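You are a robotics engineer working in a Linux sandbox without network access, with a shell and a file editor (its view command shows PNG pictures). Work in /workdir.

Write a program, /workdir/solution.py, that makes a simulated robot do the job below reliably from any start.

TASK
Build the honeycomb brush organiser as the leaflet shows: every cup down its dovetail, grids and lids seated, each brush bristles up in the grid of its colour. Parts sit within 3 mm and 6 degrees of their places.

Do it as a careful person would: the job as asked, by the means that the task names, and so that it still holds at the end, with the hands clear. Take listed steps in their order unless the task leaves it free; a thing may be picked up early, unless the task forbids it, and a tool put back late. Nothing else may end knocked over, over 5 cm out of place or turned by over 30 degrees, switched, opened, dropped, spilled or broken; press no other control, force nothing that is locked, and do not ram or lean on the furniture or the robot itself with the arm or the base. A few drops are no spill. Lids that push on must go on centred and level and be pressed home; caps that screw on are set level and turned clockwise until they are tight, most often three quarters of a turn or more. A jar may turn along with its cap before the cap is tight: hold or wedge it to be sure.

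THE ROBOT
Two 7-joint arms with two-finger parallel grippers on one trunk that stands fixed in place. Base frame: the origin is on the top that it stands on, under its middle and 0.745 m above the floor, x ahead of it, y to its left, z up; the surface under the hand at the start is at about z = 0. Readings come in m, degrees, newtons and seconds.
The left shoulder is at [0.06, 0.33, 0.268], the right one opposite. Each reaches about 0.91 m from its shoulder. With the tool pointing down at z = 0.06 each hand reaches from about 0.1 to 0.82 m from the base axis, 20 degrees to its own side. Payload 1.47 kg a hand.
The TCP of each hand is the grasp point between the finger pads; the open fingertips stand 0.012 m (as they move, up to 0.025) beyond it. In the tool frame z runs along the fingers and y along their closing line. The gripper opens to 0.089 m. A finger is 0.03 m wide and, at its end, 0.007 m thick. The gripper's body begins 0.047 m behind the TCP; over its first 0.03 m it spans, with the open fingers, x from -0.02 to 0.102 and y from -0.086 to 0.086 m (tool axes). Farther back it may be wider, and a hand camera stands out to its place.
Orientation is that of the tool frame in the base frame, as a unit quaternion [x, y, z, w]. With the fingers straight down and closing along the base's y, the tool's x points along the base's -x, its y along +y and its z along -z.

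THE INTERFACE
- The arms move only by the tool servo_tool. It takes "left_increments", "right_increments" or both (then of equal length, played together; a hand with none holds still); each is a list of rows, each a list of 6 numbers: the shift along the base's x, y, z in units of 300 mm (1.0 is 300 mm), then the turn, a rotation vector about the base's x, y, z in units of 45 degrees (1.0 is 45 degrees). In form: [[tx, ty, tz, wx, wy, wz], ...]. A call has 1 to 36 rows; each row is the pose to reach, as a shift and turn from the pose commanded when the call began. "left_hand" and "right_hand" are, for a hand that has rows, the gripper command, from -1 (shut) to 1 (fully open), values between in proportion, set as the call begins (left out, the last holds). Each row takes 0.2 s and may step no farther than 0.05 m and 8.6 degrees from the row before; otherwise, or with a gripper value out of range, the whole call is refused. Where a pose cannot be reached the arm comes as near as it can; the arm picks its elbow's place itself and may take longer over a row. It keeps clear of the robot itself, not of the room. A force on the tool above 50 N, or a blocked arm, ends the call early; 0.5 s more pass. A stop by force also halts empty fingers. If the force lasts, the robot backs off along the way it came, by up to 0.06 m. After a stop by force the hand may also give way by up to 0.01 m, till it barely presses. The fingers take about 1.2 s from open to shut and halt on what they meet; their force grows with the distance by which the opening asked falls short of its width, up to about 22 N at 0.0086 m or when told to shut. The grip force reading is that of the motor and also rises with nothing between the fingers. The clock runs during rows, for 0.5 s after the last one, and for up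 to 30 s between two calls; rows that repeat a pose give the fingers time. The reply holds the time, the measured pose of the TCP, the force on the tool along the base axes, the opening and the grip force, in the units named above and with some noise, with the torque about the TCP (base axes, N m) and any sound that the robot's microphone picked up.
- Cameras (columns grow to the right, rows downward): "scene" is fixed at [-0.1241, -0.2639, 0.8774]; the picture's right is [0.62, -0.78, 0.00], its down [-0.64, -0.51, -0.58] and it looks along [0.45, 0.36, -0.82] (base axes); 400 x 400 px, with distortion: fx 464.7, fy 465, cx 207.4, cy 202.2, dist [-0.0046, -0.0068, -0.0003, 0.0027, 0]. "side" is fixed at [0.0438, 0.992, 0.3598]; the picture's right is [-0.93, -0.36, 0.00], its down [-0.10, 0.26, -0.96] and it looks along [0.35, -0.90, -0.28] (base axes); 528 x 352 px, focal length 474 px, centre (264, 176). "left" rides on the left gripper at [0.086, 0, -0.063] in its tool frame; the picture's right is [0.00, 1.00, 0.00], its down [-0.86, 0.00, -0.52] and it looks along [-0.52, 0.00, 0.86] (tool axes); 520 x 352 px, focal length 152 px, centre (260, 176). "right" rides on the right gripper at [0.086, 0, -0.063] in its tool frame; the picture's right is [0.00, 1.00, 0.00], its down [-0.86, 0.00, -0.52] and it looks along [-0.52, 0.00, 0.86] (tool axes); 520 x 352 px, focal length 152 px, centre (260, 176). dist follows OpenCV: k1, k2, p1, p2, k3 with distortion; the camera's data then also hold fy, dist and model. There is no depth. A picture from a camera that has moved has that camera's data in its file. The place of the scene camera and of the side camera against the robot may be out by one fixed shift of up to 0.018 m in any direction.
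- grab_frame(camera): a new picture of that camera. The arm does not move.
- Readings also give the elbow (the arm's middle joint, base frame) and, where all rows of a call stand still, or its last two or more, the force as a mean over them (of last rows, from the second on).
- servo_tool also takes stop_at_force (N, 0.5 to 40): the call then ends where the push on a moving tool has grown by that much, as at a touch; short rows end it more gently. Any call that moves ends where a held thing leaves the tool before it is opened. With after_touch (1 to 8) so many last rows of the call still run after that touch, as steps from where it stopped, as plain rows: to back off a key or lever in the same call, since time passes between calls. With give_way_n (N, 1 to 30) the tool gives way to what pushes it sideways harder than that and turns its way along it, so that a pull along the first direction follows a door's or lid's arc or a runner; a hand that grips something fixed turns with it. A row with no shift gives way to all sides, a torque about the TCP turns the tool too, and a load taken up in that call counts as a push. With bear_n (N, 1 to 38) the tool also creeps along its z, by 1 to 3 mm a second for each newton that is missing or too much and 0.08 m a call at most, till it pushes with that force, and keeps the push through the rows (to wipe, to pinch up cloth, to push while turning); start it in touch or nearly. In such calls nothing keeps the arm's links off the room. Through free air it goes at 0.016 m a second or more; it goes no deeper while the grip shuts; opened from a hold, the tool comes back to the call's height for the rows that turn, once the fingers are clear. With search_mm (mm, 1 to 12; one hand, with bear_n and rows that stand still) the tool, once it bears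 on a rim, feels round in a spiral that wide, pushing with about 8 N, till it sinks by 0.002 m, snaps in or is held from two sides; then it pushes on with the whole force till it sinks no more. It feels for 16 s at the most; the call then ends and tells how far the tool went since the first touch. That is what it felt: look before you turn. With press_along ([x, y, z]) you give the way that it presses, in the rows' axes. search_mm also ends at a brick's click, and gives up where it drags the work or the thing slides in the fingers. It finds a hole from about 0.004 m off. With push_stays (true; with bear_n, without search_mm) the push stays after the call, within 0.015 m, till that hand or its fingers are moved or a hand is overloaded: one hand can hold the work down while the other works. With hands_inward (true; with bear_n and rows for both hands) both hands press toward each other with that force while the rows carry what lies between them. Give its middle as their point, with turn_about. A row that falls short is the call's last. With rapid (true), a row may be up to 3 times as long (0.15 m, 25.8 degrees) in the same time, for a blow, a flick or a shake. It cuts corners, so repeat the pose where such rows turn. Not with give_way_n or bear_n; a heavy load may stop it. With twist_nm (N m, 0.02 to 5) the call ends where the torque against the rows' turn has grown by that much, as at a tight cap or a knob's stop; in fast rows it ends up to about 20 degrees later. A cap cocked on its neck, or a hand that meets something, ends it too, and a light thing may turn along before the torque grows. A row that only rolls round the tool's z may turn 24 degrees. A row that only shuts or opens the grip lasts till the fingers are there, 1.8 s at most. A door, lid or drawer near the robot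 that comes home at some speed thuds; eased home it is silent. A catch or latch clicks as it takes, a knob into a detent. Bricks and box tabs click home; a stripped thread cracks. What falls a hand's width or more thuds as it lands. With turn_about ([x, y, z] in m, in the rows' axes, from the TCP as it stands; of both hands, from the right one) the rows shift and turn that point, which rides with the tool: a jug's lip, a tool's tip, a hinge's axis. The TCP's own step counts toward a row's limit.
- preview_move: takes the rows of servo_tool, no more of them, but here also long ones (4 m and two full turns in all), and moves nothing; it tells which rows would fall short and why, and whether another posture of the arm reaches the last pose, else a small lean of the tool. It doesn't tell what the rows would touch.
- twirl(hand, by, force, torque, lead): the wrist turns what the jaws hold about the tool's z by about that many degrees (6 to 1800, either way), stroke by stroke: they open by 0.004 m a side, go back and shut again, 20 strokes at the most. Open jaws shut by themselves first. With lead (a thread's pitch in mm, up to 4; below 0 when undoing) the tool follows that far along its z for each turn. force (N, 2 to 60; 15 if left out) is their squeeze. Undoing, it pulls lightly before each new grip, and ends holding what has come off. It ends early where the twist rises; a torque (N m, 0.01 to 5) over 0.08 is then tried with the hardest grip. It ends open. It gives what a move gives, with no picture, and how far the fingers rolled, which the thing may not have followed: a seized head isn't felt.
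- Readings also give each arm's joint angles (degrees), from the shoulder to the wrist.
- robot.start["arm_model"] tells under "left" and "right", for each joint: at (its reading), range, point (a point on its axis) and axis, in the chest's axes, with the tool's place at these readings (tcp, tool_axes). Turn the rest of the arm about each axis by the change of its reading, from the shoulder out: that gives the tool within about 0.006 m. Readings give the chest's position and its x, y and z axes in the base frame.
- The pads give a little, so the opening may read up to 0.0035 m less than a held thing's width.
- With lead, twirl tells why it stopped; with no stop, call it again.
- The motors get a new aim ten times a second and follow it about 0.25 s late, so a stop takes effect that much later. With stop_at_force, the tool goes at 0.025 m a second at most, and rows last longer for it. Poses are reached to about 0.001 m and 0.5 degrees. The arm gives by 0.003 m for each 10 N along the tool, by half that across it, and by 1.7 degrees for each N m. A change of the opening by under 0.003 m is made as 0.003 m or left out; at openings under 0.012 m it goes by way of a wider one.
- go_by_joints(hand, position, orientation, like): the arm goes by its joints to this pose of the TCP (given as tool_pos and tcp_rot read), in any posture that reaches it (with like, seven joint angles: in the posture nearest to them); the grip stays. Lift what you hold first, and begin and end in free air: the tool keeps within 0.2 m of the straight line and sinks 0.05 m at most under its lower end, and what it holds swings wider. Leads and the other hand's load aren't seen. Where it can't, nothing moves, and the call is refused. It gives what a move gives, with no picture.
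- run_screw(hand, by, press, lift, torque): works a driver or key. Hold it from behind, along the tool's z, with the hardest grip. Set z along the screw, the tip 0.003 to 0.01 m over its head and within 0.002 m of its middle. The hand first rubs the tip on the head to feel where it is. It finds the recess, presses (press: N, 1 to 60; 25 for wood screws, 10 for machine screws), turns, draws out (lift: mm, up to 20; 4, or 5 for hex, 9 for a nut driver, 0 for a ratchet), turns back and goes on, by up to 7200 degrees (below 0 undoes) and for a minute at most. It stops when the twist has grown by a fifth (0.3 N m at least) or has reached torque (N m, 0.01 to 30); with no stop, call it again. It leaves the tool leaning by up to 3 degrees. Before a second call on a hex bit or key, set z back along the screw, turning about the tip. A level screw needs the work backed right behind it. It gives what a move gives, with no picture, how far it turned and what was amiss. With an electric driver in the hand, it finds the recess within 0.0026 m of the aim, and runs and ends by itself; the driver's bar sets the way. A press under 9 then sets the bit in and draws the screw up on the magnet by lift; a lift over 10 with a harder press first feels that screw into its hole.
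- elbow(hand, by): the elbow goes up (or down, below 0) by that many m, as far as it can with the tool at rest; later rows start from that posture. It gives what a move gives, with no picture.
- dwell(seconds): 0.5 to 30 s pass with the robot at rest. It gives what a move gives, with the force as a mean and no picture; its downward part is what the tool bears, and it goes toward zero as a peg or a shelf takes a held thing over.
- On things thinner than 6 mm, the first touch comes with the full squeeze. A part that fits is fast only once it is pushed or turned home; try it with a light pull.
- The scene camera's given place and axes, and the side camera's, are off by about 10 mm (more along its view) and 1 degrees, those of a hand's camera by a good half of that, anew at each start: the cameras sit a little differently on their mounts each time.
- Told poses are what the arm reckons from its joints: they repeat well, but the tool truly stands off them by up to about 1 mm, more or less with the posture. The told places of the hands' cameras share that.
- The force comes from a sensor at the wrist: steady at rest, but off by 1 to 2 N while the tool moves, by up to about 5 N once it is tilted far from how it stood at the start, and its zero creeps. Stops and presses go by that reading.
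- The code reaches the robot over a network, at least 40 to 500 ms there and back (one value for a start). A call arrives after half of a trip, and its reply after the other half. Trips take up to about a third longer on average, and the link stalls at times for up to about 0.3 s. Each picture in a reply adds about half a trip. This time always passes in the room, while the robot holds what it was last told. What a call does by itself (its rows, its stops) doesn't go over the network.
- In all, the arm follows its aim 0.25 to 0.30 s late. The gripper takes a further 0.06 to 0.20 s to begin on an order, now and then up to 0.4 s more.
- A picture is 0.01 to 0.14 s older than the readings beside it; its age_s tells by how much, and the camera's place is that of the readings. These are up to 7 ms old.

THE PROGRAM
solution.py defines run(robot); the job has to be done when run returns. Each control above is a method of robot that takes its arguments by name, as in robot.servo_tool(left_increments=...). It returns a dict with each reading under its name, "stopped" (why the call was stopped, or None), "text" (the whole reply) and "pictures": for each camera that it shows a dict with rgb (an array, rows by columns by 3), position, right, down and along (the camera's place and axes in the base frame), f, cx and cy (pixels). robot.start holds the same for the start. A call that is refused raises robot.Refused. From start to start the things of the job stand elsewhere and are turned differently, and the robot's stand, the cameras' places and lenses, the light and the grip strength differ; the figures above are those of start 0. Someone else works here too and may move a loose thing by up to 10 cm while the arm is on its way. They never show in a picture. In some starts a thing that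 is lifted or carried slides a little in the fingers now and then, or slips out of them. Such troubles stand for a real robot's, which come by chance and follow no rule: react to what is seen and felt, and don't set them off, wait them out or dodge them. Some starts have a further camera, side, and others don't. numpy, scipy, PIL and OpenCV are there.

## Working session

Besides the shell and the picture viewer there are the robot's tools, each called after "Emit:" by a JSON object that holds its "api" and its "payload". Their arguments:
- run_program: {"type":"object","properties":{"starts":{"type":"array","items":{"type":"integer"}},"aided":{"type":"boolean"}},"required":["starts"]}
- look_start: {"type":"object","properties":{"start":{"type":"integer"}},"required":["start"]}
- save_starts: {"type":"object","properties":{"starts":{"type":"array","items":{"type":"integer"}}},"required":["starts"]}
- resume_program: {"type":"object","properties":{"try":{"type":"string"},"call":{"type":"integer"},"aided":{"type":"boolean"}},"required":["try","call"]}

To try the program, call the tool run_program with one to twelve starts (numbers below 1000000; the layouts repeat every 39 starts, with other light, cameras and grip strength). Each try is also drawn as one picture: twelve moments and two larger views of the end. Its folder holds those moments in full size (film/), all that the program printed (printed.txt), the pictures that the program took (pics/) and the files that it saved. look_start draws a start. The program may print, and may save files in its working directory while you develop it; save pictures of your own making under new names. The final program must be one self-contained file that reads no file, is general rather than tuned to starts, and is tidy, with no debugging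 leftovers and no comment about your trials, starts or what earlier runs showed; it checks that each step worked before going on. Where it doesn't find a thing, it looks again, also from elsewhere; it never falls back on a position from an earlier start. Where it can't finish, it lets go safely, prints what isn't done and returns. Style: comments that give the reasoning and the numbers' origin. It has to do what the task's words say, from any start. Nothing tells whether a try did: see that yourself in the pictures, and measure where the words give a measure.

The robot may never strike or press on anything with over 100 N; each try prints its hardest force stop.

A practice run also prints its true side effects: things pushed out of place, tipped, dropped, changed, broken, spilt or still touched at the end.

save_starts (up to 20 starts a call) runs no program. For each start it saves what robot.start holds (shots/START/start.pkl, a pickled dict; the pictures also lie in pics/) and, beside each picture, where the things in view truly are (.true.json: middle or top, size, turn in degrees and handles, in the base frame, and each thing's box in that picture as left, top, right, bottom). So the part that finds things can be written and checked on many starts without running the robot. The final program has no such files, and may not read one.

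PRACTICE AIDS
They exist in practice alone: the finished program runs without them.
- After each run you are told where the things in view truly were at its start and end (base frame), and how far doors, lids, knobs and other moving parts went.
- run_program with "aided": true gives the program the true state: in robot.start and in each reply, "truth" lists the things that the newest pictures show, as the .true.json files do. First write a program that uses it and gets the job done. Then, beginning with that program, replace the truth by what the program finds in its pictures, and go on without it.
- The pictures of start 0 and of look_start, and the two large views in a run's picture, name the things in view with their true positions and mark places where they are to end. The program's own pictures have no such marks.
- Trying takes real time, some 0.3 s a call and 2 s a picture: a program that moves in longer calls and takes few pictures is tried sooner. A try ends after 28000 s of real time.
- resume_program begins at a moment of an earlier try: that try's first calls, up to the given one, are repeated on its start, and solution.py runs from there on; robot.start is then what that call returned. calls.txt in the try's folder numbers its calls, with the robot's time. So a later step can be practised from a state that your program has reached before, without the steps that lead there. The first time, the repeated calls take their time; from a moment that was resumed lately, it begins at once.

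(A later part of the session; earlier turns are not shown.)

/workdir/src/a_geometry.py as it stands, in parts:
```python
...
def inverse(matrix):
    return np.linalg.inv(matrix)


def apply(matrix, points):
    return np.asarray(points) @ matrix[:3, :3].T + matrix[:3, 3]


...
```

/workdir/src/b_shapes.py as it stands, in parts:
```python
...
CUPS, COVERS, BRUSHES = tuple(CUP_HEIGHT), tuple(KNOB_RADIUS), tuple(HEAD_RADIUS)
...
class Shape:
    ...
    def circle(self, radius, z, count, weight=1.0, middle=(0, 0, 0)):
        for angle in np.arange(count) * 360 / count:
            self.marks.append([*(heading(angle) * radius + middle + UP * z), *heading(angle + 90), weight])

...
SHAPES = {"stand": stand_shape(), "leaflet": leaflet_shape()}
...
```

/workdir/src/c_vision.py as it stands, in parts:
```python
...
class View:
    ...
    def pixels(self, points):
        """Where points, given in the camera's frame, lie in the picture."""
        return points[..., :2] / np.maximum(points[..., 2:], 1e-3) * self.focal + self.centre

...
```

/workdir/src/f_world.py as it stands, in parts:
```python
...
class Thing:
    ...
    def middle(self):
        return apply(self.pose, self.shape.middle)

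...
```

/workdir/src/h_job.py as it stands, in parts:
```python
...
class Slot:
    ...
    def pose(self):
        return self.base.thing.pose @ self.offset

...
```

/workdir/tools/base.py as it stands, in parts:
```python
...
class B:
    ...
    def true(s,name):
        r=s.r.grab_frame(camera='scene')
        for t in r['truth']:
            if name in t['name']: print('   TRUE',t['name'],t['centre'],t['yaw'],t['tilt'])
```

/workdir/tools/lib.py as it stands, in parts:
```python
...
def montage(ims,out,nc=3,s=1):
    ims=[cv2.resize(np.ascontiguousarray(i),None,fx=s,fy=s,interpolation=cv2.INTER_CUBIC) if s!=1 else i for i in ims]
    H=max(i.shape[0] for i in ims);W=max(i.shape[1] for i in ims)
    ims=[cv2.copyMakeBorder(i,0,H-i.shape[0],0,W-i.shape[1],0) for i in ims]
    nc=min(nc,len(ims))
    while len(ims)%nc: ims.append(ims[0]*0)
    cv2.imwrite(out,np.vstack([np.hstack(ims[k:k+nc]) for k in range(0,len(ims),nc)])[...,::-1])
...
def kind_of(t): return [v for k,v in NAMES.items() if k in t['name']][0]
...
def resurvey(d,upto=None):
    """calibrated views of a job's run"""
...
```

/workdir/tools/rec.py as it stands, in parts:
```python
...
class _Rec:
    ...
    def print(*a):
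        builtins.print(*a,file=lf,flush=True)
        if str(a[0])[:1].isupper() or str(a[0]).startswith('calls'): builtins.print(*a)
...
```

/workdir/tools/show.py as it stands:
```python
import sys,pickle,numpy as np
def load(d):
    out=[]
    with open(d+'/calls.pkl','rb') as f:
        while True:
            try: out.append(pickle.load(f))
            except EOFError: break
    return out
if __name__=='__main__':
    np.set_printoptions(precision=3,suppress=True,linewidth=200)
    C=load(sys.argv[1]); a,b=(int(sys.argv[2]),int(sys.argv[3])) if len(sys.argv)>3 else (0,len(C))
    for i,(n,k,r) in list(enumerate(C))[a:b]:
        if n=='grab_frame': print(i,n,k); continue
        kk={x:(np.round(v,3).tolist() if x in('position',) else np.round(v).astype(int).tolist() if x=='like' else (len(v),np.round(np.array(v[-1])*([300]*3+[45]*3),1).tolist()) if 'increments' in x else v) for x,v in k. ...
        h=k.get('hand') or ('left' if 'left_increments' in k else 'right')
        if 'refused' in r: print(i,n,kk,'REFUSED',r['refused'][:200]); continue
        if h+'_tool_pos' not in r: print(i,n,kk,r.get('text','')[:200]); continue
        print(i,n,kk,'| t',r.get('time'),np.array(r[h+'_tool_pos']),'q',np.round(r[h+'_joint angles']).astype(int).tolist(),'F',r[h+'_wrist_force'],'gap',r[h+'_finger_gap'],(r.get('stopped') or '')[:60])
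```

View /tmp/h1.png

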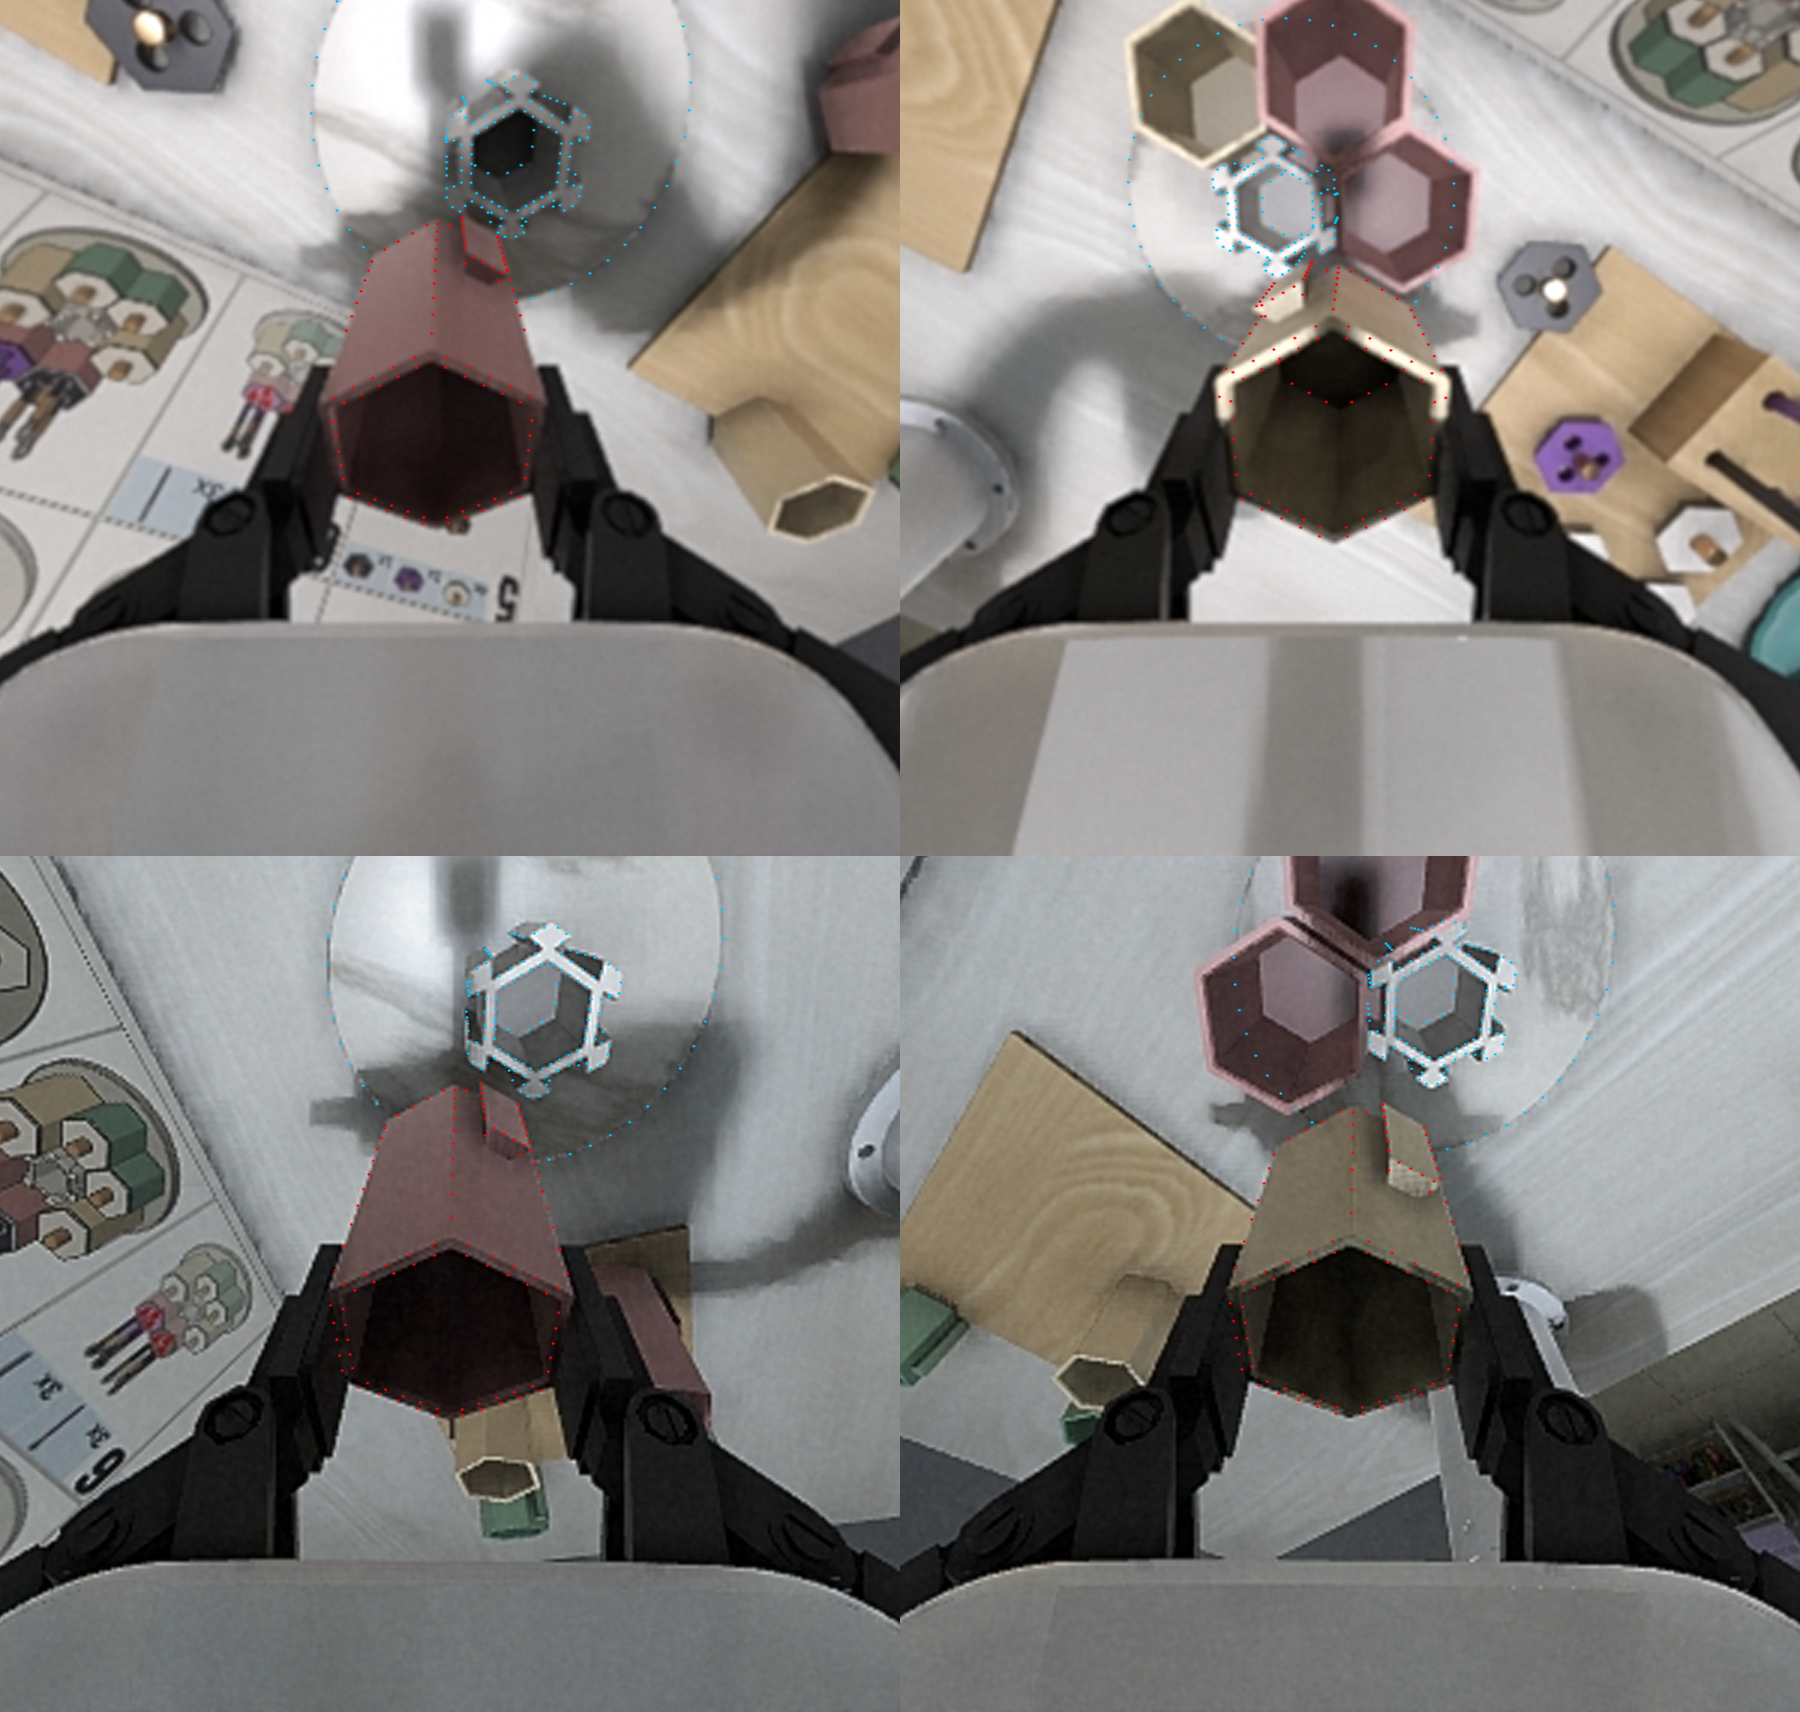

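```bash
cd /workdir && cat > /tmp/h2.py <<'EOF'
from lib import *
d='runs/033_start477127'
tr={}
for f in glob.glob('shots/477127/pics/*.true.json'):
    j=json.load(open(f)); j=j if isinstance(j,list) else j.get('things',j)
    for t in j: tr[(t['name'],tuple(t['centre']))]=t
tr=list(tr.values())
C,A,V,stand=resurvey(d)
print('f',V[0].focal,V[0].centre, C[0][2]['pictures']['left'].keys())
prev=None
for v in V:
    s=C[v.n][2].get('snap')
    if not s: continue
    if s['held'] in CUPS and not prev[1]['held']:
        k=s['held']
        # tool at the grip
        i=max(j for j in range(prev[0].n,v.n) if C[j][1].get('left_hand')==-1)
        r=C[i][2]; T=pose(r['left_tool_pos'],Rotation.from_quat(r['left_tcp_rot']).as_matrix())
        P=T@inverse(s['taken'])
        cen=apply(P,(.0031,0,SHAPES[k].middle[2]))
        t=min([t for t in tr if kind_of(t)==k],key=lambda t:np.linalg.norm(cen-t['centre']))
        print(v.t,k,'true-believed, tool axes',(T[:3,:3].T@(t['centre']-cen)*1000).round(1),'base',((t['centre']-cen)*1000).round(1),t['tilt'])
    prev=(v,s)
EOF
./py /tmp/h2.py; cat shots/477127/pics/000_left.json; echo; cat runs/033_start362148/pics/*left*.json 2>/dev/null | head -30
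```

```text
f 152.4 [259.5 175.5] dict_keys(['position', 'right', 'down', 'along', 'f', 'cx', 'cy', 'age_s', 'rgb'])
141.2 tall true-believed, tool axes [-1.  -0.2  1.1] base [-0.4  1.  -1.1] 0
174.6 tall true-believed, tool axes [0.5 0.3 0.1] base [-0.6 -0.3 -0. ] 16
208.6 medium true-believed, tool axes [ 1.1  0.  -0.9] base [-1.   0.4  0.9] 0
244.3 medium true-believed, tool axes [-0.5  1.1  1.3] base [-1.2  0.1 -1.3] 0
337.7 low true-believed, tool axes [-63.4  47.5   3.1] base [-77.2 -17.8   1. ] 0
488.0 low true-believed, tool axes [ 0.5 -0.9 -0.9] base [-1.  -0.4  0.9] 0
639.5 low true-believed, tool axes [ -40.8 -180.9   -9.7] base [-185.3    5.9    9.1] 0
1366.4 low true-believed, tool axes [432.1 205.5  -6. ] base [ 84.4 471.    8.6] 0
{"position": [0.2785, 0.1352, 0.388], "right": [0.001, 1.0, 0.0007], "down": [0.8554, -0.0012, 0.518], "along": [0.518, 0.0002, -0.8554], "f": 152.4, "cx": 260.0, "cy": 176.0, "age_s": 0.037}
{"position": [0.3526, 0.1466, 0.3226], "right": [0.0005, 1.0, -0.0003], "down": [0.8557, -0.0002, 0.5175], "along": [0.5175, -0.0006, -0.8557], "f": 152.4, "cx": 260.0, "cy": 176.0, "age_s": 0.034}{"position": [0.4104, 0.0991, 0.2999], "right": [-0.7275, 0.6861, 0.0006], "down": [0.6591, 0.6987, 0.2782], "along": [0.1905, 0.2027, -0.9606], "f": 152.4, "cx": 260.0, "cy": 176.0, "age_s": 0.017}{"position": [0.2498, 0.1788, 0.2993], "right": [-0.6653, 0.7466, 0.0002], "down": [0.7162, 0.6381, 0.2825], "along": [0.2108, 0.1881, -0.9593], "f": 152.4, "cx": 260.0, "cy": 176.0, "age_s": 0.017}{"position": [0.411, 0.2596, 0.2997], "right": [-0.931, 0.365, 0.0043], "down": [0.3517, 0.8939, 0.2782], "along": [0.0977, 0.2605, -0.9605], "f": 152.4, "cx": 260.0, "cy": 176.0, "age_s": 0.024}{"position": [0.2511, 0.3401, 0.2992], "right": [-0.9923, 0.1237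, 0.001], "down": [0.1192, 0.9527, 0.2794], "along": [0.0336, 0.2774, -0.9601], "f": 152.4, "cx": 260.0, "cy": 176.0, "age_s": 0.024}{"position": [0.4099, 0.4201, 0.2994], "right": [-0.9971, -0.0762, 0.0036], "down": [-0.0721, 0.9573, 0.2801], "along": [-0.0248, 0.279, -0.9599], "f": 152.4, "cx": 260.0, "cy": 176.0, "age_s": 0.047}{"position": [0.2495, 0.4991, 0.2998], "right": [-0.973, 0.2308, -0.0016], "down": [0.2211, 0.9345, 0.2789], "along": [0.0659, 0.271, -0.9603], "f": 152.4, "cx": 260.0, "cy": 176.0, "age_s": 0.047}{"position": [0.4109, 0.5807, 0.2994], "right": [-0.902, -0.4317, 0.0011], "down": [-0.4143, 0.8663, 0.2792], "along": [-0.1216, 0.2514, -0.9602], "f": 152.4, "cx": 260.0, "cy": 176.0, "age_s": 0.047}{"position": [0.2486, 0.661, 0.3004], "right": [-0.6439, -0.7651, 0.0023], "down": [-0.7349, 0.6193, 0.2761], "along": [-0.2127, 0.176, -0.9612], "f": 152.4, "cx": 260.0, "cy": 176.0, "age_s": 0.024}{"position": [0.2793, 0.215, 0.2898], "right": [0.9996, -0.0305, -0.0018], "down": [-0.0278, -0.9338, 0.3569], "along": [-0.0126, -0.3567, -0.9342], "f": 152.4, "cx": 260.0, "cy": 176.0, "age_s": 0.024}{"position": [0.3481, 0.2063, 0.2304], "right": [0.1475, -0.9891, 0.0028], "down": [-0.5498, -0.0795, 0.8315], "along": [-0.8222, -0.1242, -0.5555], "f": 152.4, "cx": 260.0, "cy": 176.0, "age_s": 0.024}{"position": [0.2956, 0.1479, 0.2742], "right": [-0.9496, -0.3135, 0.0009], "down": [-0.2677, 0.8127, 0.5176], "along": [-0.1629, 0.4913, -0.8557], "f": 152.4, "cx": 260.0, "cy": 176.0, "age_s": 0.044}{"position": [0.2008, 0.1512, 0.2302], "right": [-0.4749, 0.88, 0.0041], "down": [0.4923, 0.2617, 0.8301], "along": [0.7295, 0.3962, -0.5575], "f": 152.4, "cx": 260.0, "cy": 176.0, "age_s": 0.044}{"position": [0.4364, 0.4324, 0.239], "right": [0.4779, -0.8785, 0.0042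], "down": [-0.7529, -0.4071, 0.517], "along": [-0.4525, -0.2502, -0.8559], "f": 152.4, "cx": 260.0, "cy": 176.0, "age_s": 0.046}{"position": [0.4373, 0.4327, 0.1999], "right": [0.4703, -0.8825, 0.0043], "down": [-0.7561, -0.4005, 0.5176], "along": [-0.4551, -0.2466, -0.8556], "f": 152.4, "cx": 260.0, "cy": 176.0, "age_s": 0.029}{"position": [0.2917, 0.1494, 0.2851], "right": [-0.9481, 0.318, 0.0001], "down": [0.2718, 0.8104, 0.519], "along": [0.165, 0.4921, -0.8547], "f": 152.4, "cx": 260.0, "cy": 176.0, "age_s": 0.033}{"position": [0.298, 0.1529, 0.2344], "right": [-0.9511, 0.3089, -0.0066], "down": [0.2618, 0.8168, 0.5141], "along": [0.1642, 0.4872, -0.8577], "f": 152.4, "cx": 260.0, "cy": 176.0, "age_s": 0.046}{"position": [0.2917, 0.149, 0.2142], "right": [-0.9483, 0.3171, -0.0125], "down": [0.2643, 0.8109, 0.522], "along": [0.1757, 0.4917, -0.8528], "f": 152.4, "cx": 260.0, "cy": 176.0, "age_s": 0.02}{"position": [0.2258, 0.4186, 0.2621], "right": [0.5402, 0.8415, 0.0059], "down": [0.808, -0.5207, 0.2757], "along": [0.2351, -0.1442, -0.9613], "f": 152.4, "cx": 260.0, "cy": 176.0, "age_s": 0.023}{"position": [0.2252, 0.4185, 0.2219], "right": [0.533, 0.8461, 0.006], "down": [0.8122, -0.5136, 0.2764], "along": [0.237, -0.1424, -0.961], "f": 152.4, "cx": 260.0, "cy": 176.0, "age_s": 0.05}{"position": [0.2886, 0.2192, 0.3009], "right": [0.7475, 0.6642, -0.0031], "down": [0.6382, -0.717, 0.2803], "along": [0.184, -0.2114, -0.9599], "f": 152.4, "cx": 260.0, "cy": 176.0, "age_s": 0.03}{"position": [0.2941, 0.2158, 0.2816], "right": [0.7476, 0.6642, -0.0026], "down": [0.6397, -0.7189, 0.2718], "along": [0.1786, -0.205, -0.9623], "f": 152.4, "cx": 260.0, "cy": 176.0, "age_s": 0.034}{"position": [0.2969, 0.2093, 0.2382], "right": [0.759, 0.651, -0.003], "down": [0.6273, -0.7301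, 0.2712], "along": [0.1744, -0.2077, -0.9625], "f": 152.4, "cx": 260.0, "cy": 176.0, "age_s": 0.037}{"position": [0.306, 0.5154, 0.2499], "right": [0.5892, 0.8081, -0.0026], "down": [0.7255, -0.5275, 0.4422], "along": [0.3559, -0.2624, -0.8969], "f": 152.4, "cx": 260.0, "cy": 176.0, "age_s": 0.047}{"position": [0.4229, 0.5298, 0.2495], "right": [0.7541, -0.6569, 0.0005], "down": [-0.5896, -0.6765, 0.4413], "along": [-0.2895, -0.333, -0.8973], "f": 152.4, "cx": 260.0, "cy": 176.0, "age_s": 0.024}{"position": [0.3983, 0.3945, 0.2499], "right": [-0.9438, -0.3306, -0.0004], "down": [-0.297, 0.8472, 0.4406], "along": [-0.1452, 0.4159, -0.8977], "f": 152.4, "cx": 260.0, "cy": 176.0, "age_s": 0.021}{"position": [0.4404, 0.5097, 0.2169], "right": [0.4649, -0.8854, 0.0072], "down": [-0.7577, -0.3936, 0.5206], "along": [-0.4581, -0.2474, -0.8537], "f": 152.4, "cx": 260.0, "cy": 176.0, "age_s": 0.021}{"position": [0.4392, 0.511, 0.1777], "right": [0.4728, -0.8812, 0.0058], "down": [-0.7554, -0.402, 0.5174], "along": [-0.4536, -0.249, -0.8557], "f": 152.4, "cx": 260.0, "cy": 176.0, "age_s": 0.037}{"position": [0.3223, 0.1825, 0.2636], "right": [-0.7517, -0.6595, -0.0017], "down": [-0.5652, 0.6431, 0.5167], "along": [-0.3397, 0.3894, -0.8562], "f": 152.4, "cx": 260.0, "cy": 176.0, "age_s": 0.021}{"position": [0.3222, 0.1912, 0.2445], "right": [-0.739, -0.6736, -0.0085], "down": [-0.5798, 0.6297, 0.5171], "along": [-0.3429, 0.3871, -0.8559], "f": 152.4, "cx": 260.0, "cy": 176.0, "age_s": 0.018}{"position": [0.3223, 0.1827, 0.2144], "right": [-0.7461, -0.6658, -0.0073], "down": [-0.5733, 0.6368, 0.5156], "along": [-0.3387, 0.3888, -0.8568], "f": 152.4, "cx": 260.0, "cy": 176.0, "age_s": 0.025}{"position": [0.1981, 0.5165, 0.2167], "right": [0.5309, 0.8474, -0.0095], "down": [0.7283, -0.4504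, 0.5165], "along": [0.4333, -0.2812, -0.8563], "f": 152.4, "cx": 260.0, "cy": 176.0, "age_s": 0.048}{"position": [0.198, 0.5161, 0.1781], "right": [0.5309, 0.8474, -0.0015], "down": [0.7248, -0.4533, 0.5189], "along": [0.4391, -0.2766, -0.8548], "f": 152.4, "cx": 260.0, "cy": 176.0, "age_s": 0.041}{"position": [0.3126, 0.2181, 0.2629], "right": [0.9494, -0.3142, -0.0023], "down": [-0.2677, -0.8124, 0.518], "along": [-0.1646, -0.4912, -0.8553], "f": 152.4, "cx": 260.0, "cy": 176.0, "age_s": 0.022}{"position": [0.3136, 0.2128, 0.2446], "right": [0.9497, -0.3132, 0.0021], "down": [-0.2701, -0.8155, 0.5119], "along": [-0.1586, -0.4867, -0.8591], "f": 152.4, "cx": 260.0, "cy": 176.0, "age_s": 0.042}{"position": [0.3128, 0.2176, 0.2151], "right": [0.9493, -0.3143, -0.0084], "down": [-0.2663, -0.8179, 0.5101], "along": [-0.1672, -0.482, -0.86], "f": 152.4, "cx": 260.0, "cy": 176.0, "age_s": 0.039}{"position": [0.2618, 0.528, 0.2365], "right": [-0.8474, -0.531, 0.0028], "down": [-0.5101, 0.8154, 0.2736], "along": [-0.1474, 0.2303, -0.9618], "f": 152.4, "cx": 260.0, "cy": 176.0, "age_s": 0.039}{"position": [0.2616, 0.5282, 0.1767], "right": [-0.8475, -0.5307, 0.0068], "down": [-0.5076, 0.8144, 0.2812], "along": [-0.1547, 0.235, -0.9597], "f": 152.4, "cx": 260.0, "cy": 176.0, "age_s": 0.032}{"position": [0.283, 0.2215, 0.258], "right": [0.2012, -0.9796, -0.0014], "down": [-0.9412, -0.1937, 0.2769], "along": [-0.2715, -0.0544, -0.9609], "f": 152.4, "cx": 260.0, "cy": 176.0, "age_s": 0.046}{"position": [0.2721, 0.2248, 0.2207], "right": [0.2047, -0.9788, 0.0093], "down": [-0.9559, -0.1978, 0.217], "along": [-0.2106, -0.0533, -0.9761], "f": 152.4, "cx": 260.0, "cy": 176.0, "age_s": 0.039}{"position": [0.2625, 0.2185, 0.2426], "right": [0.2005, -0.9797, 0.0018], "down": [-0.9577, -0.1956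, 0.2109], "along": [-0.2062, -0.0439, -0.9775], "f": 152.4, "cx": 260.0, "cy": 176.0, "age_s": 0.03}{"position": [0.3048, 0.636, 0.2194], "right": [0.0729, 0.9682, -0.2392], "down": [0.8541, 0.0632, 0.5162], "along": [0.5149, -0.2419, -0.8224], "f": 152.4, "cx": 260.0, "cy": 176.0, "age_s": 0.033}{"position": [0.3046, 0.6356, 0.1474], "right": [0.073, 0.9699, -0.232], "down": [0.8557, 0.0587, 0.5142], "along": [0.5123, -0.2361, -0.8257], "f": 152.4, "cx": 260.0, "cy": 176.0, "age_s": 0.03}{"position": [0.3171, 0.1741, 0.2527], "right": [0.1996, -0.9799, -0.0006], "down": [-0.84, -0.1714, 0.5147], "along": [-0.5045, -0.1022, -0.8574], "f": 152.4, "cx": 260.0, "cy": 176.0, "age_s": 0.033}{"position": [0.3125, 0.1721, 0.2112], "right": [0.2013, -0.9795, -0.001], "down": [-0.8396, -0.173, 0.515], "along": [-0.5047, -0.1028, -0.8571], "f": 152.4, "cx": 260.0, "cy": 176.0, "age_s": 0.043}{"position": [0.3172, 0.1752, 0.214], "right": [0.2004, -0.9798, 0.0012], "down": [-0.8405, -0.1713, 0.5141], "along": [-0.5035, -0.1041, -0.8577], "f": 152.4, "cx": 260.0, "cy": 176.0, "age_s": 0.027}{"position": [0.309, -0.0897, 0.2645], "right": [-0.8683, -0.4952, 0.0281], "down": [-0.3339, 0.6255, 0.7052], "along": [-0.3668, 0.6029, -0.7085], "f": 152.4, "cx": 260.0, "cy": 176.0, "age_s": 0.024}{"position": [0.3084, -0.0919, 0.1182], "right": [-0.8685, -0.4953, 0.0213], "down": [-0.3328, 0.6142, 0.7155], "along": [-0.3675, 0.6144, -0.6982], "f": 152.4, "cx": 260.0, "cy": 176.0, "age_s": 0.021}{"position": [0.2984, 0.1316, 0.2109], "right": [-0.7444, -0.6677, -0.0037], "down": [-0.4647, 0.5141, 0.721], "along": [-0.4794, 0.5385, -0.693], "f": 152.4, "cx": 260.0, "cy": 176.0, "age_s": 0.044}{"position": [0.291, 0.1307, 0.1737], "right": [-0.7646, -0.6445, 0.0013], "down": [-0.4465, 0.5311,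 0.7201], "along": [-0.4648, 0.5501, -0.6939], "f": 152.4, "cx": 260.0, "cy": 176.0, "age_s": 0.041}{"position": [0.3041, 0.1244, 0.1967], "right": [-0.7536, -0.6573, -0.0066], "down": [-0.4603, 0.5205, 0.7192], "along": [-0.4692, 0.545, -0.6948], "f": 152.4, "cx": 260.0, "cy": 176.0, "age_s": 0.031}{"position": [0.2515, -0.1594, 0.2843], "right": [-1.0, 0.0048, 0.0069], "down": [0.0076, 0.8633, 0.5047], "along": [-0.0036, 0.5047, -0.8633], "f": 152.4, "cx": 260.0, "cy": 176.0, "age_s": 0.031}{"position": [0.254, -0.1576, 0.1421], "right": [-0.9998, -0.0039, 0.0213], "down": [0.0072, 0.8681, 0.4963], "along": [-0.0204, 0.4963, -0.868], "f": 152.4, "cx": 260.0, "cy": 176.0, "age_s": 0.028}{"position": [0.3491, 0.2169, 0.2319], "right": [-0.3292, -0.9443, -0.0002], "down": [-0.808, 0.2815, 0.5176], "along": [-0.4888, 0.1705, -0.8556], "f": 152.4, "cx": 260.0, "cy": 176.0, "age_s": 0.018}{"position": [0.3475, 0.2213, 0.2161], "right": [-0.3457, -0.9384, -0.004], "down": [-0.7996, 0.2924, 0.5247], "along": [-0.4912, 0.1846, -0.8513], "f": 152.4, "cx": 260.0, "cy": 176.0, "age_s": 0.041}{"position": [0.3495, 0.2152, 0.2173], "right": [-0.3458, -0.9383, -0.0032], "down": [-0.802, 0.2937, 0.5202], "along": [-0.4872, 0.1825, -0.8541], "f": 152.4, "cx": 260.0, "cy": 176.0, "age_s": 0.018}{"position": [0.3575, -0.2038, 0.2858], "right": [-0.7401, -0.6724, 0.011], "down": [-0.5803, 0.6468, 0.4949], "along": [-0.3399, 0.3599, -0.8689], "f": 152.4, "cx": 260.0, "cy": 176.0, "age_s": 0.045}{"position": [0.3604, -0.2049, 0.1408], "right": [-0.7394, -0.6728, 0.0262], "down": [-0.569, 0.6451, 0.5101], "along": [-0.36, 0.3623, -0.8598], "f": 152.4, "cx": 260.0, "cy": 176.0, "age_s": 0.022}{"position": [0.2964, 0.0936, 0.2309], "right": [-0.7513, -0.6599, 0.0007], "down": [-0.563, 0.6415,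 0.5209], "along": [-0.3443, 0.391, -0.8536], "f": 152.4, "cx": 260.0, "cy": 176.0, "age_s": 0.045}{"position": [0.2927, 0.0881, 0.1943], "right": [-0.7454, -0.6667, -0.0078], "down": [-0.5713, 0.6326, 0.5228], "along": [-0.3436, 0.3942, -0.8524], "f": 152.4, "cx": 260.0, "cy": 176.0, "age_s": 0.035}{"position": [0.2992, 0.0912, 0.2171], "right": [-0.7509, -0.6604, 0.0001], "down": [-0.5596, 0.6364, 0.531], "along": [-0.3508, 0.3987, -0.8473], "f": 152.4, "cx": 260.0, "cy": 176.0, "age_s": 0.039}{"position": [0.4031, -0.0239, 0.2832], "right": [-0.0049, -1.0, 0.0061], "down": [-0.8558, 0.0074, 0.5173], "along": [-0.5174, -0.0027, -0.8558], "f": 152.4, "cx": 260.0, "cy": 176.0, "age_s": 0.019}{"position": [0.4031, -0.023, 0.14], "right": [-0.005, -1.0, 0.0058], "down": [-0.8556, 0.0072, 0.5176], "along": [-0.5176, -0.0024, -0.8556], "f": 152.4, "cx": 260.0, "cy": 176.0, "age_s": 0.049}{"position": [0.4114, 0.1922, 0.2316], "right": [0.1885, -0.9821, 0.0], "down": [-0.8403, -0.1613, 0.5176], "along": [-0.5083, -0.0976, -0.8556], "f": 152.4, "cx": 260.0, "cy": 176.0, "age_s": 0.023}{"position": [0.4158, 0.1939, 0.2376], "right": [0.2151, -0.9766, 0.0013], "down": [-0.8343, -0.1831, 0.5201], "along": [-0.5077, -0.113, -0.8541], "f": 152.4, "cx": 260.0, "cy": 176.0, "age_s": 0.043}{"position": [0.4134, 0.1944, 0.2344], "right": [0.2069, -0.9783, 0.0056], "down": [-0.838, -0.1742, 0.5172], "along": [-0.505, -0.1117, -0.8559], "f": 152.4, "cx": 260.0, "cy": 176.0, "age_s": 0.043}{"position": [0.4704, 0.0018, 0.2842], "right": [-0.0094, -0.9997, 0.0214], "down": [-0.8575, 0.0191, 0.5143], "along": [-0.5145, -0.0136, -0.8574], "f": 152.4, "cx": 260.0, "cy": 176.0, "age_s": 0.03}{"position": [0.4718, 0.0022, 0.1397], "right": [-0.0019, -0.9999, 0.0141], "down": [-0.8541, 0.009, 0.5201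], "along": [-0.5202, -0.0111, -0.854], "f": 152.4, "cx": 260.0, "cy": 176.0, "age_s": 0.037}{"position": [0.4028, 0.245, 0.2492], "right": [0.1894, -0.9819, 0.0022], "down": [-0.8422, -0.1614, 0.5145], "along": [-0.5049, -0.0992, -0.8575], "f": 152.4, "cx": 260.0, "cy": 176.0, "age_s": 0.043}{"position": [0.4057, 0.2503, 0.2386], "right": [0.198, -0.9802, -0.0087], "down": [-0.8419, -0.1746, 0.5105], "along": [-0.5018, -0.0938, -0.8598], "f": 152.4, "cx": 260.0, "cy": 176.0, "age_s": 0.034}{"position": [0.4013, 0.2447, 0.2353], "right": [0.1963, -0.9804, -0.0127], "down": [-0.8416, -0.1752, 0.511], "along": [-0.5032, -0.0896, -0.8595], "f": 152.4, "cx": 260.0, "cy": 176.0, "age_s": 0.02}{"position": [0.2621, -0.1071, 0.2774], "right": [0.6831, -0.7097, 0.1726], "down": [-0.6512, -0.4849, 0.5837], "along": [-0.3304, -0.5111, -0.7934], "f": 152.4, "cx": 260.0, "cy": 176.0, "age_s": 0.027}{"position": [0.2587, -0.1063, 0.132], "right": [0.6935, -0.6983, 0.1775], "down": [-0.6486, -0.4975, 0.5761], "along": [-0.3139, -0.5146, -0.7979], "f": 152.4, "cx": 260.0, "cy": 176.0, "age_s": 0.047}{"position": [0.2552, 0.0408, 0.2276], "right": [-0.9483, 0.3172, 0.0015], "down": [0.2206, 0.6562, 0.7217], "along": [0.2279, 0.6847, -0.6923], "f": 152.4, "cx": 260.0, "cy": 176.0, "age_s": 0.028}{"position": [0.2554, 0.0339, 0.1955], "right": [-0.943, 0.3327, -0.0031], "down": [0.229, 0.6555, 0.7197], "along": [0.2415, 0.678, -0.6943], "f": 152.4, "cx": 260.0, "cy": 176.0, "age_s": 0.041}{"position": [0.2531, 0.0332, 0.2137], "right": [-0.9433, 0.3319, 0.0043], "down": [0.2323, 0.6509, 0.7227], "along": [0.237, 0.6828, -0.6911], "f": 152.4, "cx": 260.0, "cy": 176.0, "age_s": 0.034}{"position": [0.2175, -0.0651, 0.2266], "right": [0.0077, 1.0, -0.0065], "down": [0.4047, 0.0029, 0.9144], "along":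 [0.9144, -0.0096, -0.4047], "f": 152.4, "cx": 260.0, "cy": 176.0, "age_s": 0.025}{"position": [0.2166, -0.0651, 0.1735], "right": [0.0067, 0.9999, -0.0159], "down": [0.4063, 0.0119, 0.9137], "along": [0.9137, -0.0125, -0.4062], "f": 152.4, "cx": 260.0, "cy": 176.0, "age_s": 0.021}{"position": [0.2142, 0.1419, 0.2762], "right": [-0.6684, 0.7438, -0.0021], "down": [0.2999, 0.2722, 0.9143], "along": [0.6806, 0.6105, -0.405], "f": 152.4, "cx": 260.0, "cy": 176.0, "age_s": 0.048}{"position": [0.2138, 0.1423, 0.3163], "right": [-0.6676, 0.7445, -0.0025], "down": [0.2996, 0.2718, 0.9145], "along": [0.6815, 0.6098, -0.4046], "f": 152.4, "cx": 260.0, "cy": 176.0, "age_s": 0.028}{"position": [0.2128, 0.1421, 0.2596], "right": [-0.6588, 0.7523, -0.0129], "down": [0.2909, 0.2704, 0.9177], "along": [0.6938, 0.6009, -0.397], "f": 152.4, "cx": 260.0, "cy": 176.0, "age_s": 0.045}{"position": [0.1964, 0.1265, 0.2324], "right": [-0.6589, 0.7521, -0.0122], "down": [0.2964, 0.2746, 0.9147], "along": [0.6913, 0.5992, -0.4039], "f": 152.4, "cx": 260.0, "cy": 176.0, "age_s": 0.042}{"position": [0.4176, 0.0817, 0.2256], "right": [0.9974, -0.071, -0.0033], "down": [-0.0253, -0.3968, 0.9175], "along": [-0.0665, -0.9152, -0.3976], "f": 152.4, "cx": 260.0, "cy": 176.0, "age_s": 0.042}{"position": [0.4175, 0.0828, 0.1741], "right": [0.9974, -0.0712, -0.0036], "down": [-0.0251, -0.3974, 0.9173], "along": [-0.0668, -0.9149, -0.3981], "f": 152.4, "cx": 260.0, "cy": 176.0, "age_s": 0.039}{"position": [0.4279, 0.2699, 0.3305], "right": [0.6544, -0.7562, 0.0008], "down": [-0.3078, -0.2653, 0.9138], "along": [-0.6907, -0.5982, -0.4064], "f": 152.4, "cx": 260.0, "cy": 176.0, "age_s": 0.036}{"position": [0.4278, 0.2699, 0.371], "right": [0.6545, -0.756, 0.001], "down": [-0.3082, -0.2656, 0.9135], "along": [-0.6904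, -0.5982, -0.4068], "f": 152.4, "cx": 260.0, "cy": 176.0, "age_s": 0.022}{"position": [0.4258, 0.2706, 0.2584], "right": [0.6529, -0.7574, -0.0087], "down": [-0.2872, -0.2582, 0.9224], "along": [-0.7009, -0.5997, -0.3862], "f": 152.4, "cx": 260.0, "cy": 176.0, "age_s": 0.019}{"position": [0.4431, 0.2866, 0.2327], "right": [0.6529, -0.7574, -0.0085], "down": [-0.2874, -0.2583, 0.9223], "along": [-0.7007, -0.5998, -0.3863], "f": 152.4, "cx": 260.0, "cy": 176.0, "age_s": 0.026}{"position": [0.4114, 0.0398, 0.2256], "right": [0.9996, -0.0279, -0.0016], "down": [-0.0088, -0.3693, 0.9292], "along": [-0.0265, -0.9289, -0.3694], "f": 152.4, "cx": 260.0, "cy": 176.0, "age_s": 0.026}{"position": [0.4096, 0.0404, 0.1676], "right": [0.9998, -0.019, -0.0014], "down": [-0.0058, -0.3694, 0.9293], "along": [-0.0181, -0.9291, -0.3694], "f": 152.4, "cx": 260.0, "cy": 176.0, "age_s": 0.033}{"position": [0.45, 0.243, 0.3296], "right": [0.1907, -0.9817, -0.0001], "down": [-0.4007, -0.0778, 0.9129], "along": [-0.8962, -0.174, -0.4081], "f": 152.4, "cx": 260.0, "cy": 176.0, "age_s": 0.036}{"position": [0.45, 0.2429, 0.3698], "right": [0.1911, -0.9816, 0.001], "down": [-0.4014, -0.0773, 0.9126], "along": [-0.8957, -0.1748, -0.4088], "f": 152.4, "cx": 260.0, "cy": 176.0, "age_s": 0.043}{"position": [0.4504, 0.2437, 0.2538], "right": [0.1898, -0.9818, -0.0055], "down": [-0.3511, -0.0731, 0.9335], "along": [-0.9169, -0.1753, -0.3585], "f": 152.4, "cx": 260.0, "cy": 176.0, "age_s": 0.04}{"position": [0.4743, 0.2478, 0.2338], "right": [0.1901, -0.9817, -0.0041], "down": [-0.3548, -0.0726, 0.9321], "along": [-0.9154, -0.1757, -0.3622], "f": 152.4, "cx": 260.0, "cy": 176.0, "age_s": 0.04}{"position": [0.2175, -0.11, 0.2272], "right": [0.0144, 0.9999, -0.0072], "down": [0.4101, 0.0006, 0.912], "along":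 [0.9119, -0.0161, -0.4101], "f": 152.4, "cx": 260.0, "cy": 176.0, "age_s": 0.027}{"position": [0.2177, -0.1079, 0.1767], "right": [0.0223, 0.9998, -0.0058], "down": [0.4107, -0.0039, 0.9118], "along": [0.9116, -0.0226, -0.4106], "f": 152.4, "cx": 260.0, "cy": 176.0, "age_s": 0.024}{"position": [0.2217, 0.0896, 0.3305], "right": [-0.6574, 0.7535, 0.0013], "down": [0.3086, 0.2676, 0.9127], "along": [0.6875, 0.6005, -0.4085], "f": 152.4, "cx": 260.0, "cy": 176.0, "age_s": 0.031}{"position": [0.2212, 0.0885, 0.2621], "right": [-0.6578, 0.7532, -0.008], "down": [0.2905, 0.2635, 0.9199], "along": [0.6949, 0.6027, -0.3921], "f": 152.4, "cx": 260.0, "cy": 176.0, "age_s": 0.024}{"position": [0.2046, 0.0734, 0.232], "right": [-0.6584, 0.7527, 0.0014], "down": [0.3015, 0.262, 0.9168], "along": [0.6896, 0.6041, -0.3995], "f": 152.4, "cx": 260.0, "cy": 176.0, "age_s": 0.048}{"position": [0.4026, -0.0068, 0.2241], "right": [0.9995, 0.0313, -0.0049], "down": [0.0168, -0.39, 0.9207], "along": [0.0269, -0.9203, -0.3904], "f": 152.4, "cx": 260.0, "cy": 176.0, "age_s": 0.044}{"position": [0.4028, -0.0066, 0.1697], "right": [0.9995, 0.0316, -0.0047], "down": [0.0166, -0.3898, 0.9208], "along": [0.0274, -0.9204, -0.3902], "f": 152.4, "cx": 260.0, "cy": 176.0, "age_s": 0.028}{"position": [0.419, 0.0722, 0.3308], "right": [-0.7518, -0.6594, 0.0038], "down": [-0.2641, 0.3064, 0.9146], "along": [-0.6042, 0.6866, -0.4044], "f": 152.4, "cx": 260.0, "cy": 176.0, "age_s": 0.038}{"position": [0.4193, 0.072, 0.3711], "right": [-0.7514, -0.6599, 0.0039], "down": [-0.2646, 0.3068, 0.9143], "along": [-0.6045, 0.6859, -0.4051], "f": 152.4, "cx": 260.0, "cy": 176.0, "age_s": 0.045}{"position": [0.3813, 0.0396, 0.3505], "right": [-0.751, -0.6602, 0.0039], "down": [-0.2644, 0.3062, 0.9145], "along": [-0.6049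, 0.6858, -0.4045], "f": 152.4, "cx": 260.0, "cy": 176.0, "age_s": 0.048}{"position": [0.4192, 0.0725, 0.411], "right": [-0.7511, -0.6602, 0.0037], "down": [-0.2648, 0.3063, 0.9144], "along": [-0.6049, 0.6858, -0.4049], "f": 152.4, "cx": 260.0, "cy": 176.0, "age_s": 0.041}{"position": [0.3432, 0.0069, 0.3905], "right": [-0.7509, -0.6605, 0.0042], "down": [-0.2644, 0.3063, 0.9145], "along": [-0.6052, 0.6855, -0.4046], "f": 152.4, "cx": 260.0, "cy": 176.0, "age_s": 0.048}{"position": [0.4203, 0.0725, 0.2617], "right": [-0.7507, -0.6606, 0.0064], "down": [-0.2639, 0.3088, 0.9138], "along": [-0.6056, 0.6843, -0.4062], "f": 152.4, "cx": 260.0, "cy": 176.0, "age_s": 0.045}{"position": [0.4372, 0.0572, 0.2308], "right": [-0.7442, -0.6678, 0.0154], "down": [-0.2535, 0.3038, 0.9184], "along": [-0.618, 0.6796, -0.3953], "f": 152.4, "cx": 260.0, "cy": 176.0, "age_s": 0.039}{"position": [0.4078, -0.0143, 0.2242], "right": [0.9527, -0.3038, 0.0064], "down": [-0.1253, -0.3738, 0.919], "along": [-0.2769, -0.8763, -0.3941], "f": 152.4, "cx": 260.0, "cy": 176.0, "age_s": 0.035}{"position": [0.4097, -0.0138, 0.1726], "right": [0.95, -0.3123, 0.0049], "down": [-0.1279, -0.3745, 0.9183], "along": [-0.2849, -0.8731, -0.3957], "f": 152.4, "cx": 260.0, "cy": 176.0, "age_s": 0.029}{"position": [0.3602, 0.3584, 0.3303], "right": [0.9499, -0.3126, -0.002], "down": [-0.1251, -0.3856, 0.9141], "along": [-0.2865, -0.8681, -0.4053], "f": 152.4, "cx": 260.0, "cy": 176.0, "age_s": 0.019}{"position": [0.3607, 0.3582, 0.3698], "right": [0.9501, -0.3122, -0.0016], "down": [-0.1251, -0.3854, 0.9142], "along": [-0.286, -0.8684, -0.4052], "f": 152.4, "cx": 260.0, "cy": 176.0, "age_s": 0.039}{"position": [0.3577, 0.3583, 0.2586], "right": [0.9489, -0.3154, -0.0056], "down": [-0.1163, -0.3665, 0.9231], "along":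 [-0.2932, -0.8754, -0.3845], "f": 152.4, "cx": 260.0, "cy": 176.0, "age_s": 0.036}{"position": [0.3659, 0.382, 0.2326], "right": [0.949, -0.3153, -0.0063], "down": [-0.1156, -0.3663, 0.9233], "along": [-0.2934, -0.8754, -0.3841], "f": 152.4, "cx": 260.0, "cy": 176.0, "age_s": 0.023}{"position": [0.3156, 0.2625, 0.2964], "right": [0.8885, -0.4588, -0.001], "down": [-0.412, -0.7988, 0.4382], "along": [-0.2018, -0.3891, -0.8988], "f": 152.4, "cx": 260.0, "cy": 176.0, "age_s": 0.046}{"position": [0.3593, 0.1828, 0.2962], "right": [-0.1234, -0.9923, 0.0053], "down": [-0.8906, 0.1131, 0.4404], "along": [-0.4376, 0.0496, -0.8978], "f": 152.4, "cx": 260.0, "cy": 176.0, "age_s": 0.023}{"position": [0.2326, 0.1275, 0.2969], "right": [-0.7956, 0.6058, -0.0001], "down": [0.5446, 0.7152, 0.438], "along": [0.2655, 0.3484, -0.899], "f": 152.4, "cx": 260.0, "cy": 176.0, "age_s": 0.023}{"position": [0.1299, 0.1114, 0.2659], "right": [-0.4621, 0.8869, -0.0019], "down": [0.6137, 0.3212, 0.7213], "along": [0.6403, 0.3322, -0.6926], "f": 152.4, "cx": 260.0, "cy": 176.0, "age_s": 0.04}{"position": [0.2595, 0.0225, 0.2662], "right": [-0.9919, 0.1275, 0.0026], "down": [0.09, 0.6856, 0.7224], "along": [0.0904, 0.7167, -0.6915], "f": 152.4, "cx": 260.0, "cy": 176.0, "age_s": 0.02}{"position": [0.4424, 0.1418, 0.267], "right": [-0.2969, -0.955, 0.0006], "down": [-0.6629, 0.2066, 0.7197], "along": [-0.6874, 0.2132, -0.6943], "f": 152.4, "cx": 260.0, "cy": 176.0, "age_s": 0.033}{"position": [0.3562, 0.3425, 0.2664], "right": [0.8889, -0.4581, 0.0027], "down": [-0.3201, -0.617, 0.7189], "along": [-0.3277, -0.6398, -0.6951], "f": 152.4, "cx": 260.0, "cy": 176.0, "age_s": 0.036}
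```

```bash
cd /workdir && grep -n "def hand_boxes" -B6 -A26 src/b_shapes.py | cut -c1-150; grep -n "def track_stand" -A26 src/f_world.py | cut -c1-150; cat > /tmp/h3.py <<'EOF'
from lib import *
ims=[]
for d in ('runs/033_start477127','runs/033_start362148'):
    C,A,V,stand=resurvey(d)
    v=V[2]; s=6
    im=cv2.resize(v.rgb,None,fx=s,fy=s,interpolation=cv2.INTER_CUBIC)
    g=0.0887/2
    for sg in(-1,1):
      for p in [(x,sg*y,z) for x in(.015,-.015) for y in(g,g+.007) for z in(.012,)]+[(.015,sg*g,z) for z in np.arange(-.03,.012,.004)]:
        q=(v.pixels(apply(inverse(v.camera)@v.tool,np.array(p)))+.5)*s-.5
        cv2.circle(im,(int(q[0]),int(q[1])),3,(255,0,0),-1)
    ims.append(im[170*s:300*s,130*s:400*s])
montage(ims,'/tmp/h1.png',1)
EOF
./py /tmp/h3.py
```

```text
282-
283-def fingertip(gap):
284-    """How far the tips stand beyond the TCP: they swing on 55 mm links, from 12 mm (open) to 25 mm."""
285-    return np.sqrt(0.055 ** 2 - (gap / 2 - 0.009) ** 2) - 0.030
286-
287-
288:def hand_boxes(gap):
289-    """The hand as boxes, each [low corner, high corner]. The first four are the fingers."""
290-    tip, y = fingertip(gap), gap / 2
291-    one_side = [[(-0.015, y, tip - 0.05), (0.015, y + 0.007, tip)],                      # pad
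292-                [(-0.009, y + 0.007, tip - 0.05), (0.009, y + 0.013, tip - 0.009)],      # its backing
293-                [(-0.015, y + 0.002, -0.06), (0.015, y + 0.021, tip - 0.046)],           # inner link
294-                [(-0.009, y + 0.013, -0.06), (0.009, y + 0.034, tip - 0.040)],           # outer link
295-                [(-0.009, y + 0.030, -0.10), (0.009, y + 0.050, tip - 0.054)]]
296-    boxes = []
297-    for low, high in one_side:
298-        boxes += [[low, high], [(low[0], -high[1], low[2]), (high[0], -low[1], high[2])]]
299-    boxes += [[(-0.021, -0.05, -0.08), (0.021, 0.05, -0.047)],      # body, widening toward the wrist
300-              [(-0.038, -0.05, -0.25), (0.038, 0.05, -0.075)],
301-              [(-0.060, -0.025, -0.13), (-0.030, 0.025, -0.075)],   # box on its back
302-              [(0.030, -0.008, -0.125), (0.095, 0.008, -0.065)],    # camera bracket
303-              [(0.068, -0.020, -0.090), (0.112, 0.020, -0.045)]]    # camera
304-    return np.array(boxes)
305-
306-
307-def hand_shape(gap):
308-    """What the hand hides from its own camera, with 1 mm to spare."""
309-    shape = Shape()
310-    for low, high in hand_boxes(gap)[:12] + np.array([-0.001, 0.001])[:, None]:
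311-        shape.solid(rectangle(low[0], high[0], low[1], high[1]), low[2], high[2])
312-        shape.skin += [low, high]
313-    return shape.done()
136:    def track_stand(self, views, search_round=False):
137-        """Follow the stand and all that is built on it. Tells whether the views bear it out.
138-
139-        Cups swivel in their dovetails by up to 7 degrees, so the hub alone counts where enough of it shows.
140-        """
141-        built, stand = self.built(), self.stand
142-        whole = Compound([(thing.shape, inverse(stand.pose) @ thing.pose) for thing in built])
143-
144-        def move_to(place):
145-            change = (like_turn(place, stand.pose) if len(built) == 1 else place) @ inverse(stand.pose)
146-            for thing in built:
147-                thing.pose = change @ thing.pose
148-
149-        if search_round:
150-            fit = find_moved(whole, stand.pose, views, self.bodies(*built))
151-            if not fit:
152-                return False
153-            move_to(fit.pose)
154-        hub = refine(STAND, stand.pose, views, self.bodies(stand), (2, 2, 0.01, 0.01, 0.01, 2))
155-        log("hub %.2f %d" % (hub.support, hub.seen), diff(stand.pose, hub.pose)) #DEV
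156-        if hub.seen > 50 and hub.support > FOUND:
157-            move_to(hub.pose)
158-            return True
159-        fit = refine(whole, stand.pose, views, self.bodies(*built), (2, 2, 0.01, 0.01, 0.01, 0.01))
160-        log("whole %.2f %d" % (fit.support, fit.seen), diff(stand.pose, fit.pose)) #DEV
161-        if fit.seen < 40:       # too little of it shows to tell
162-            return True
```

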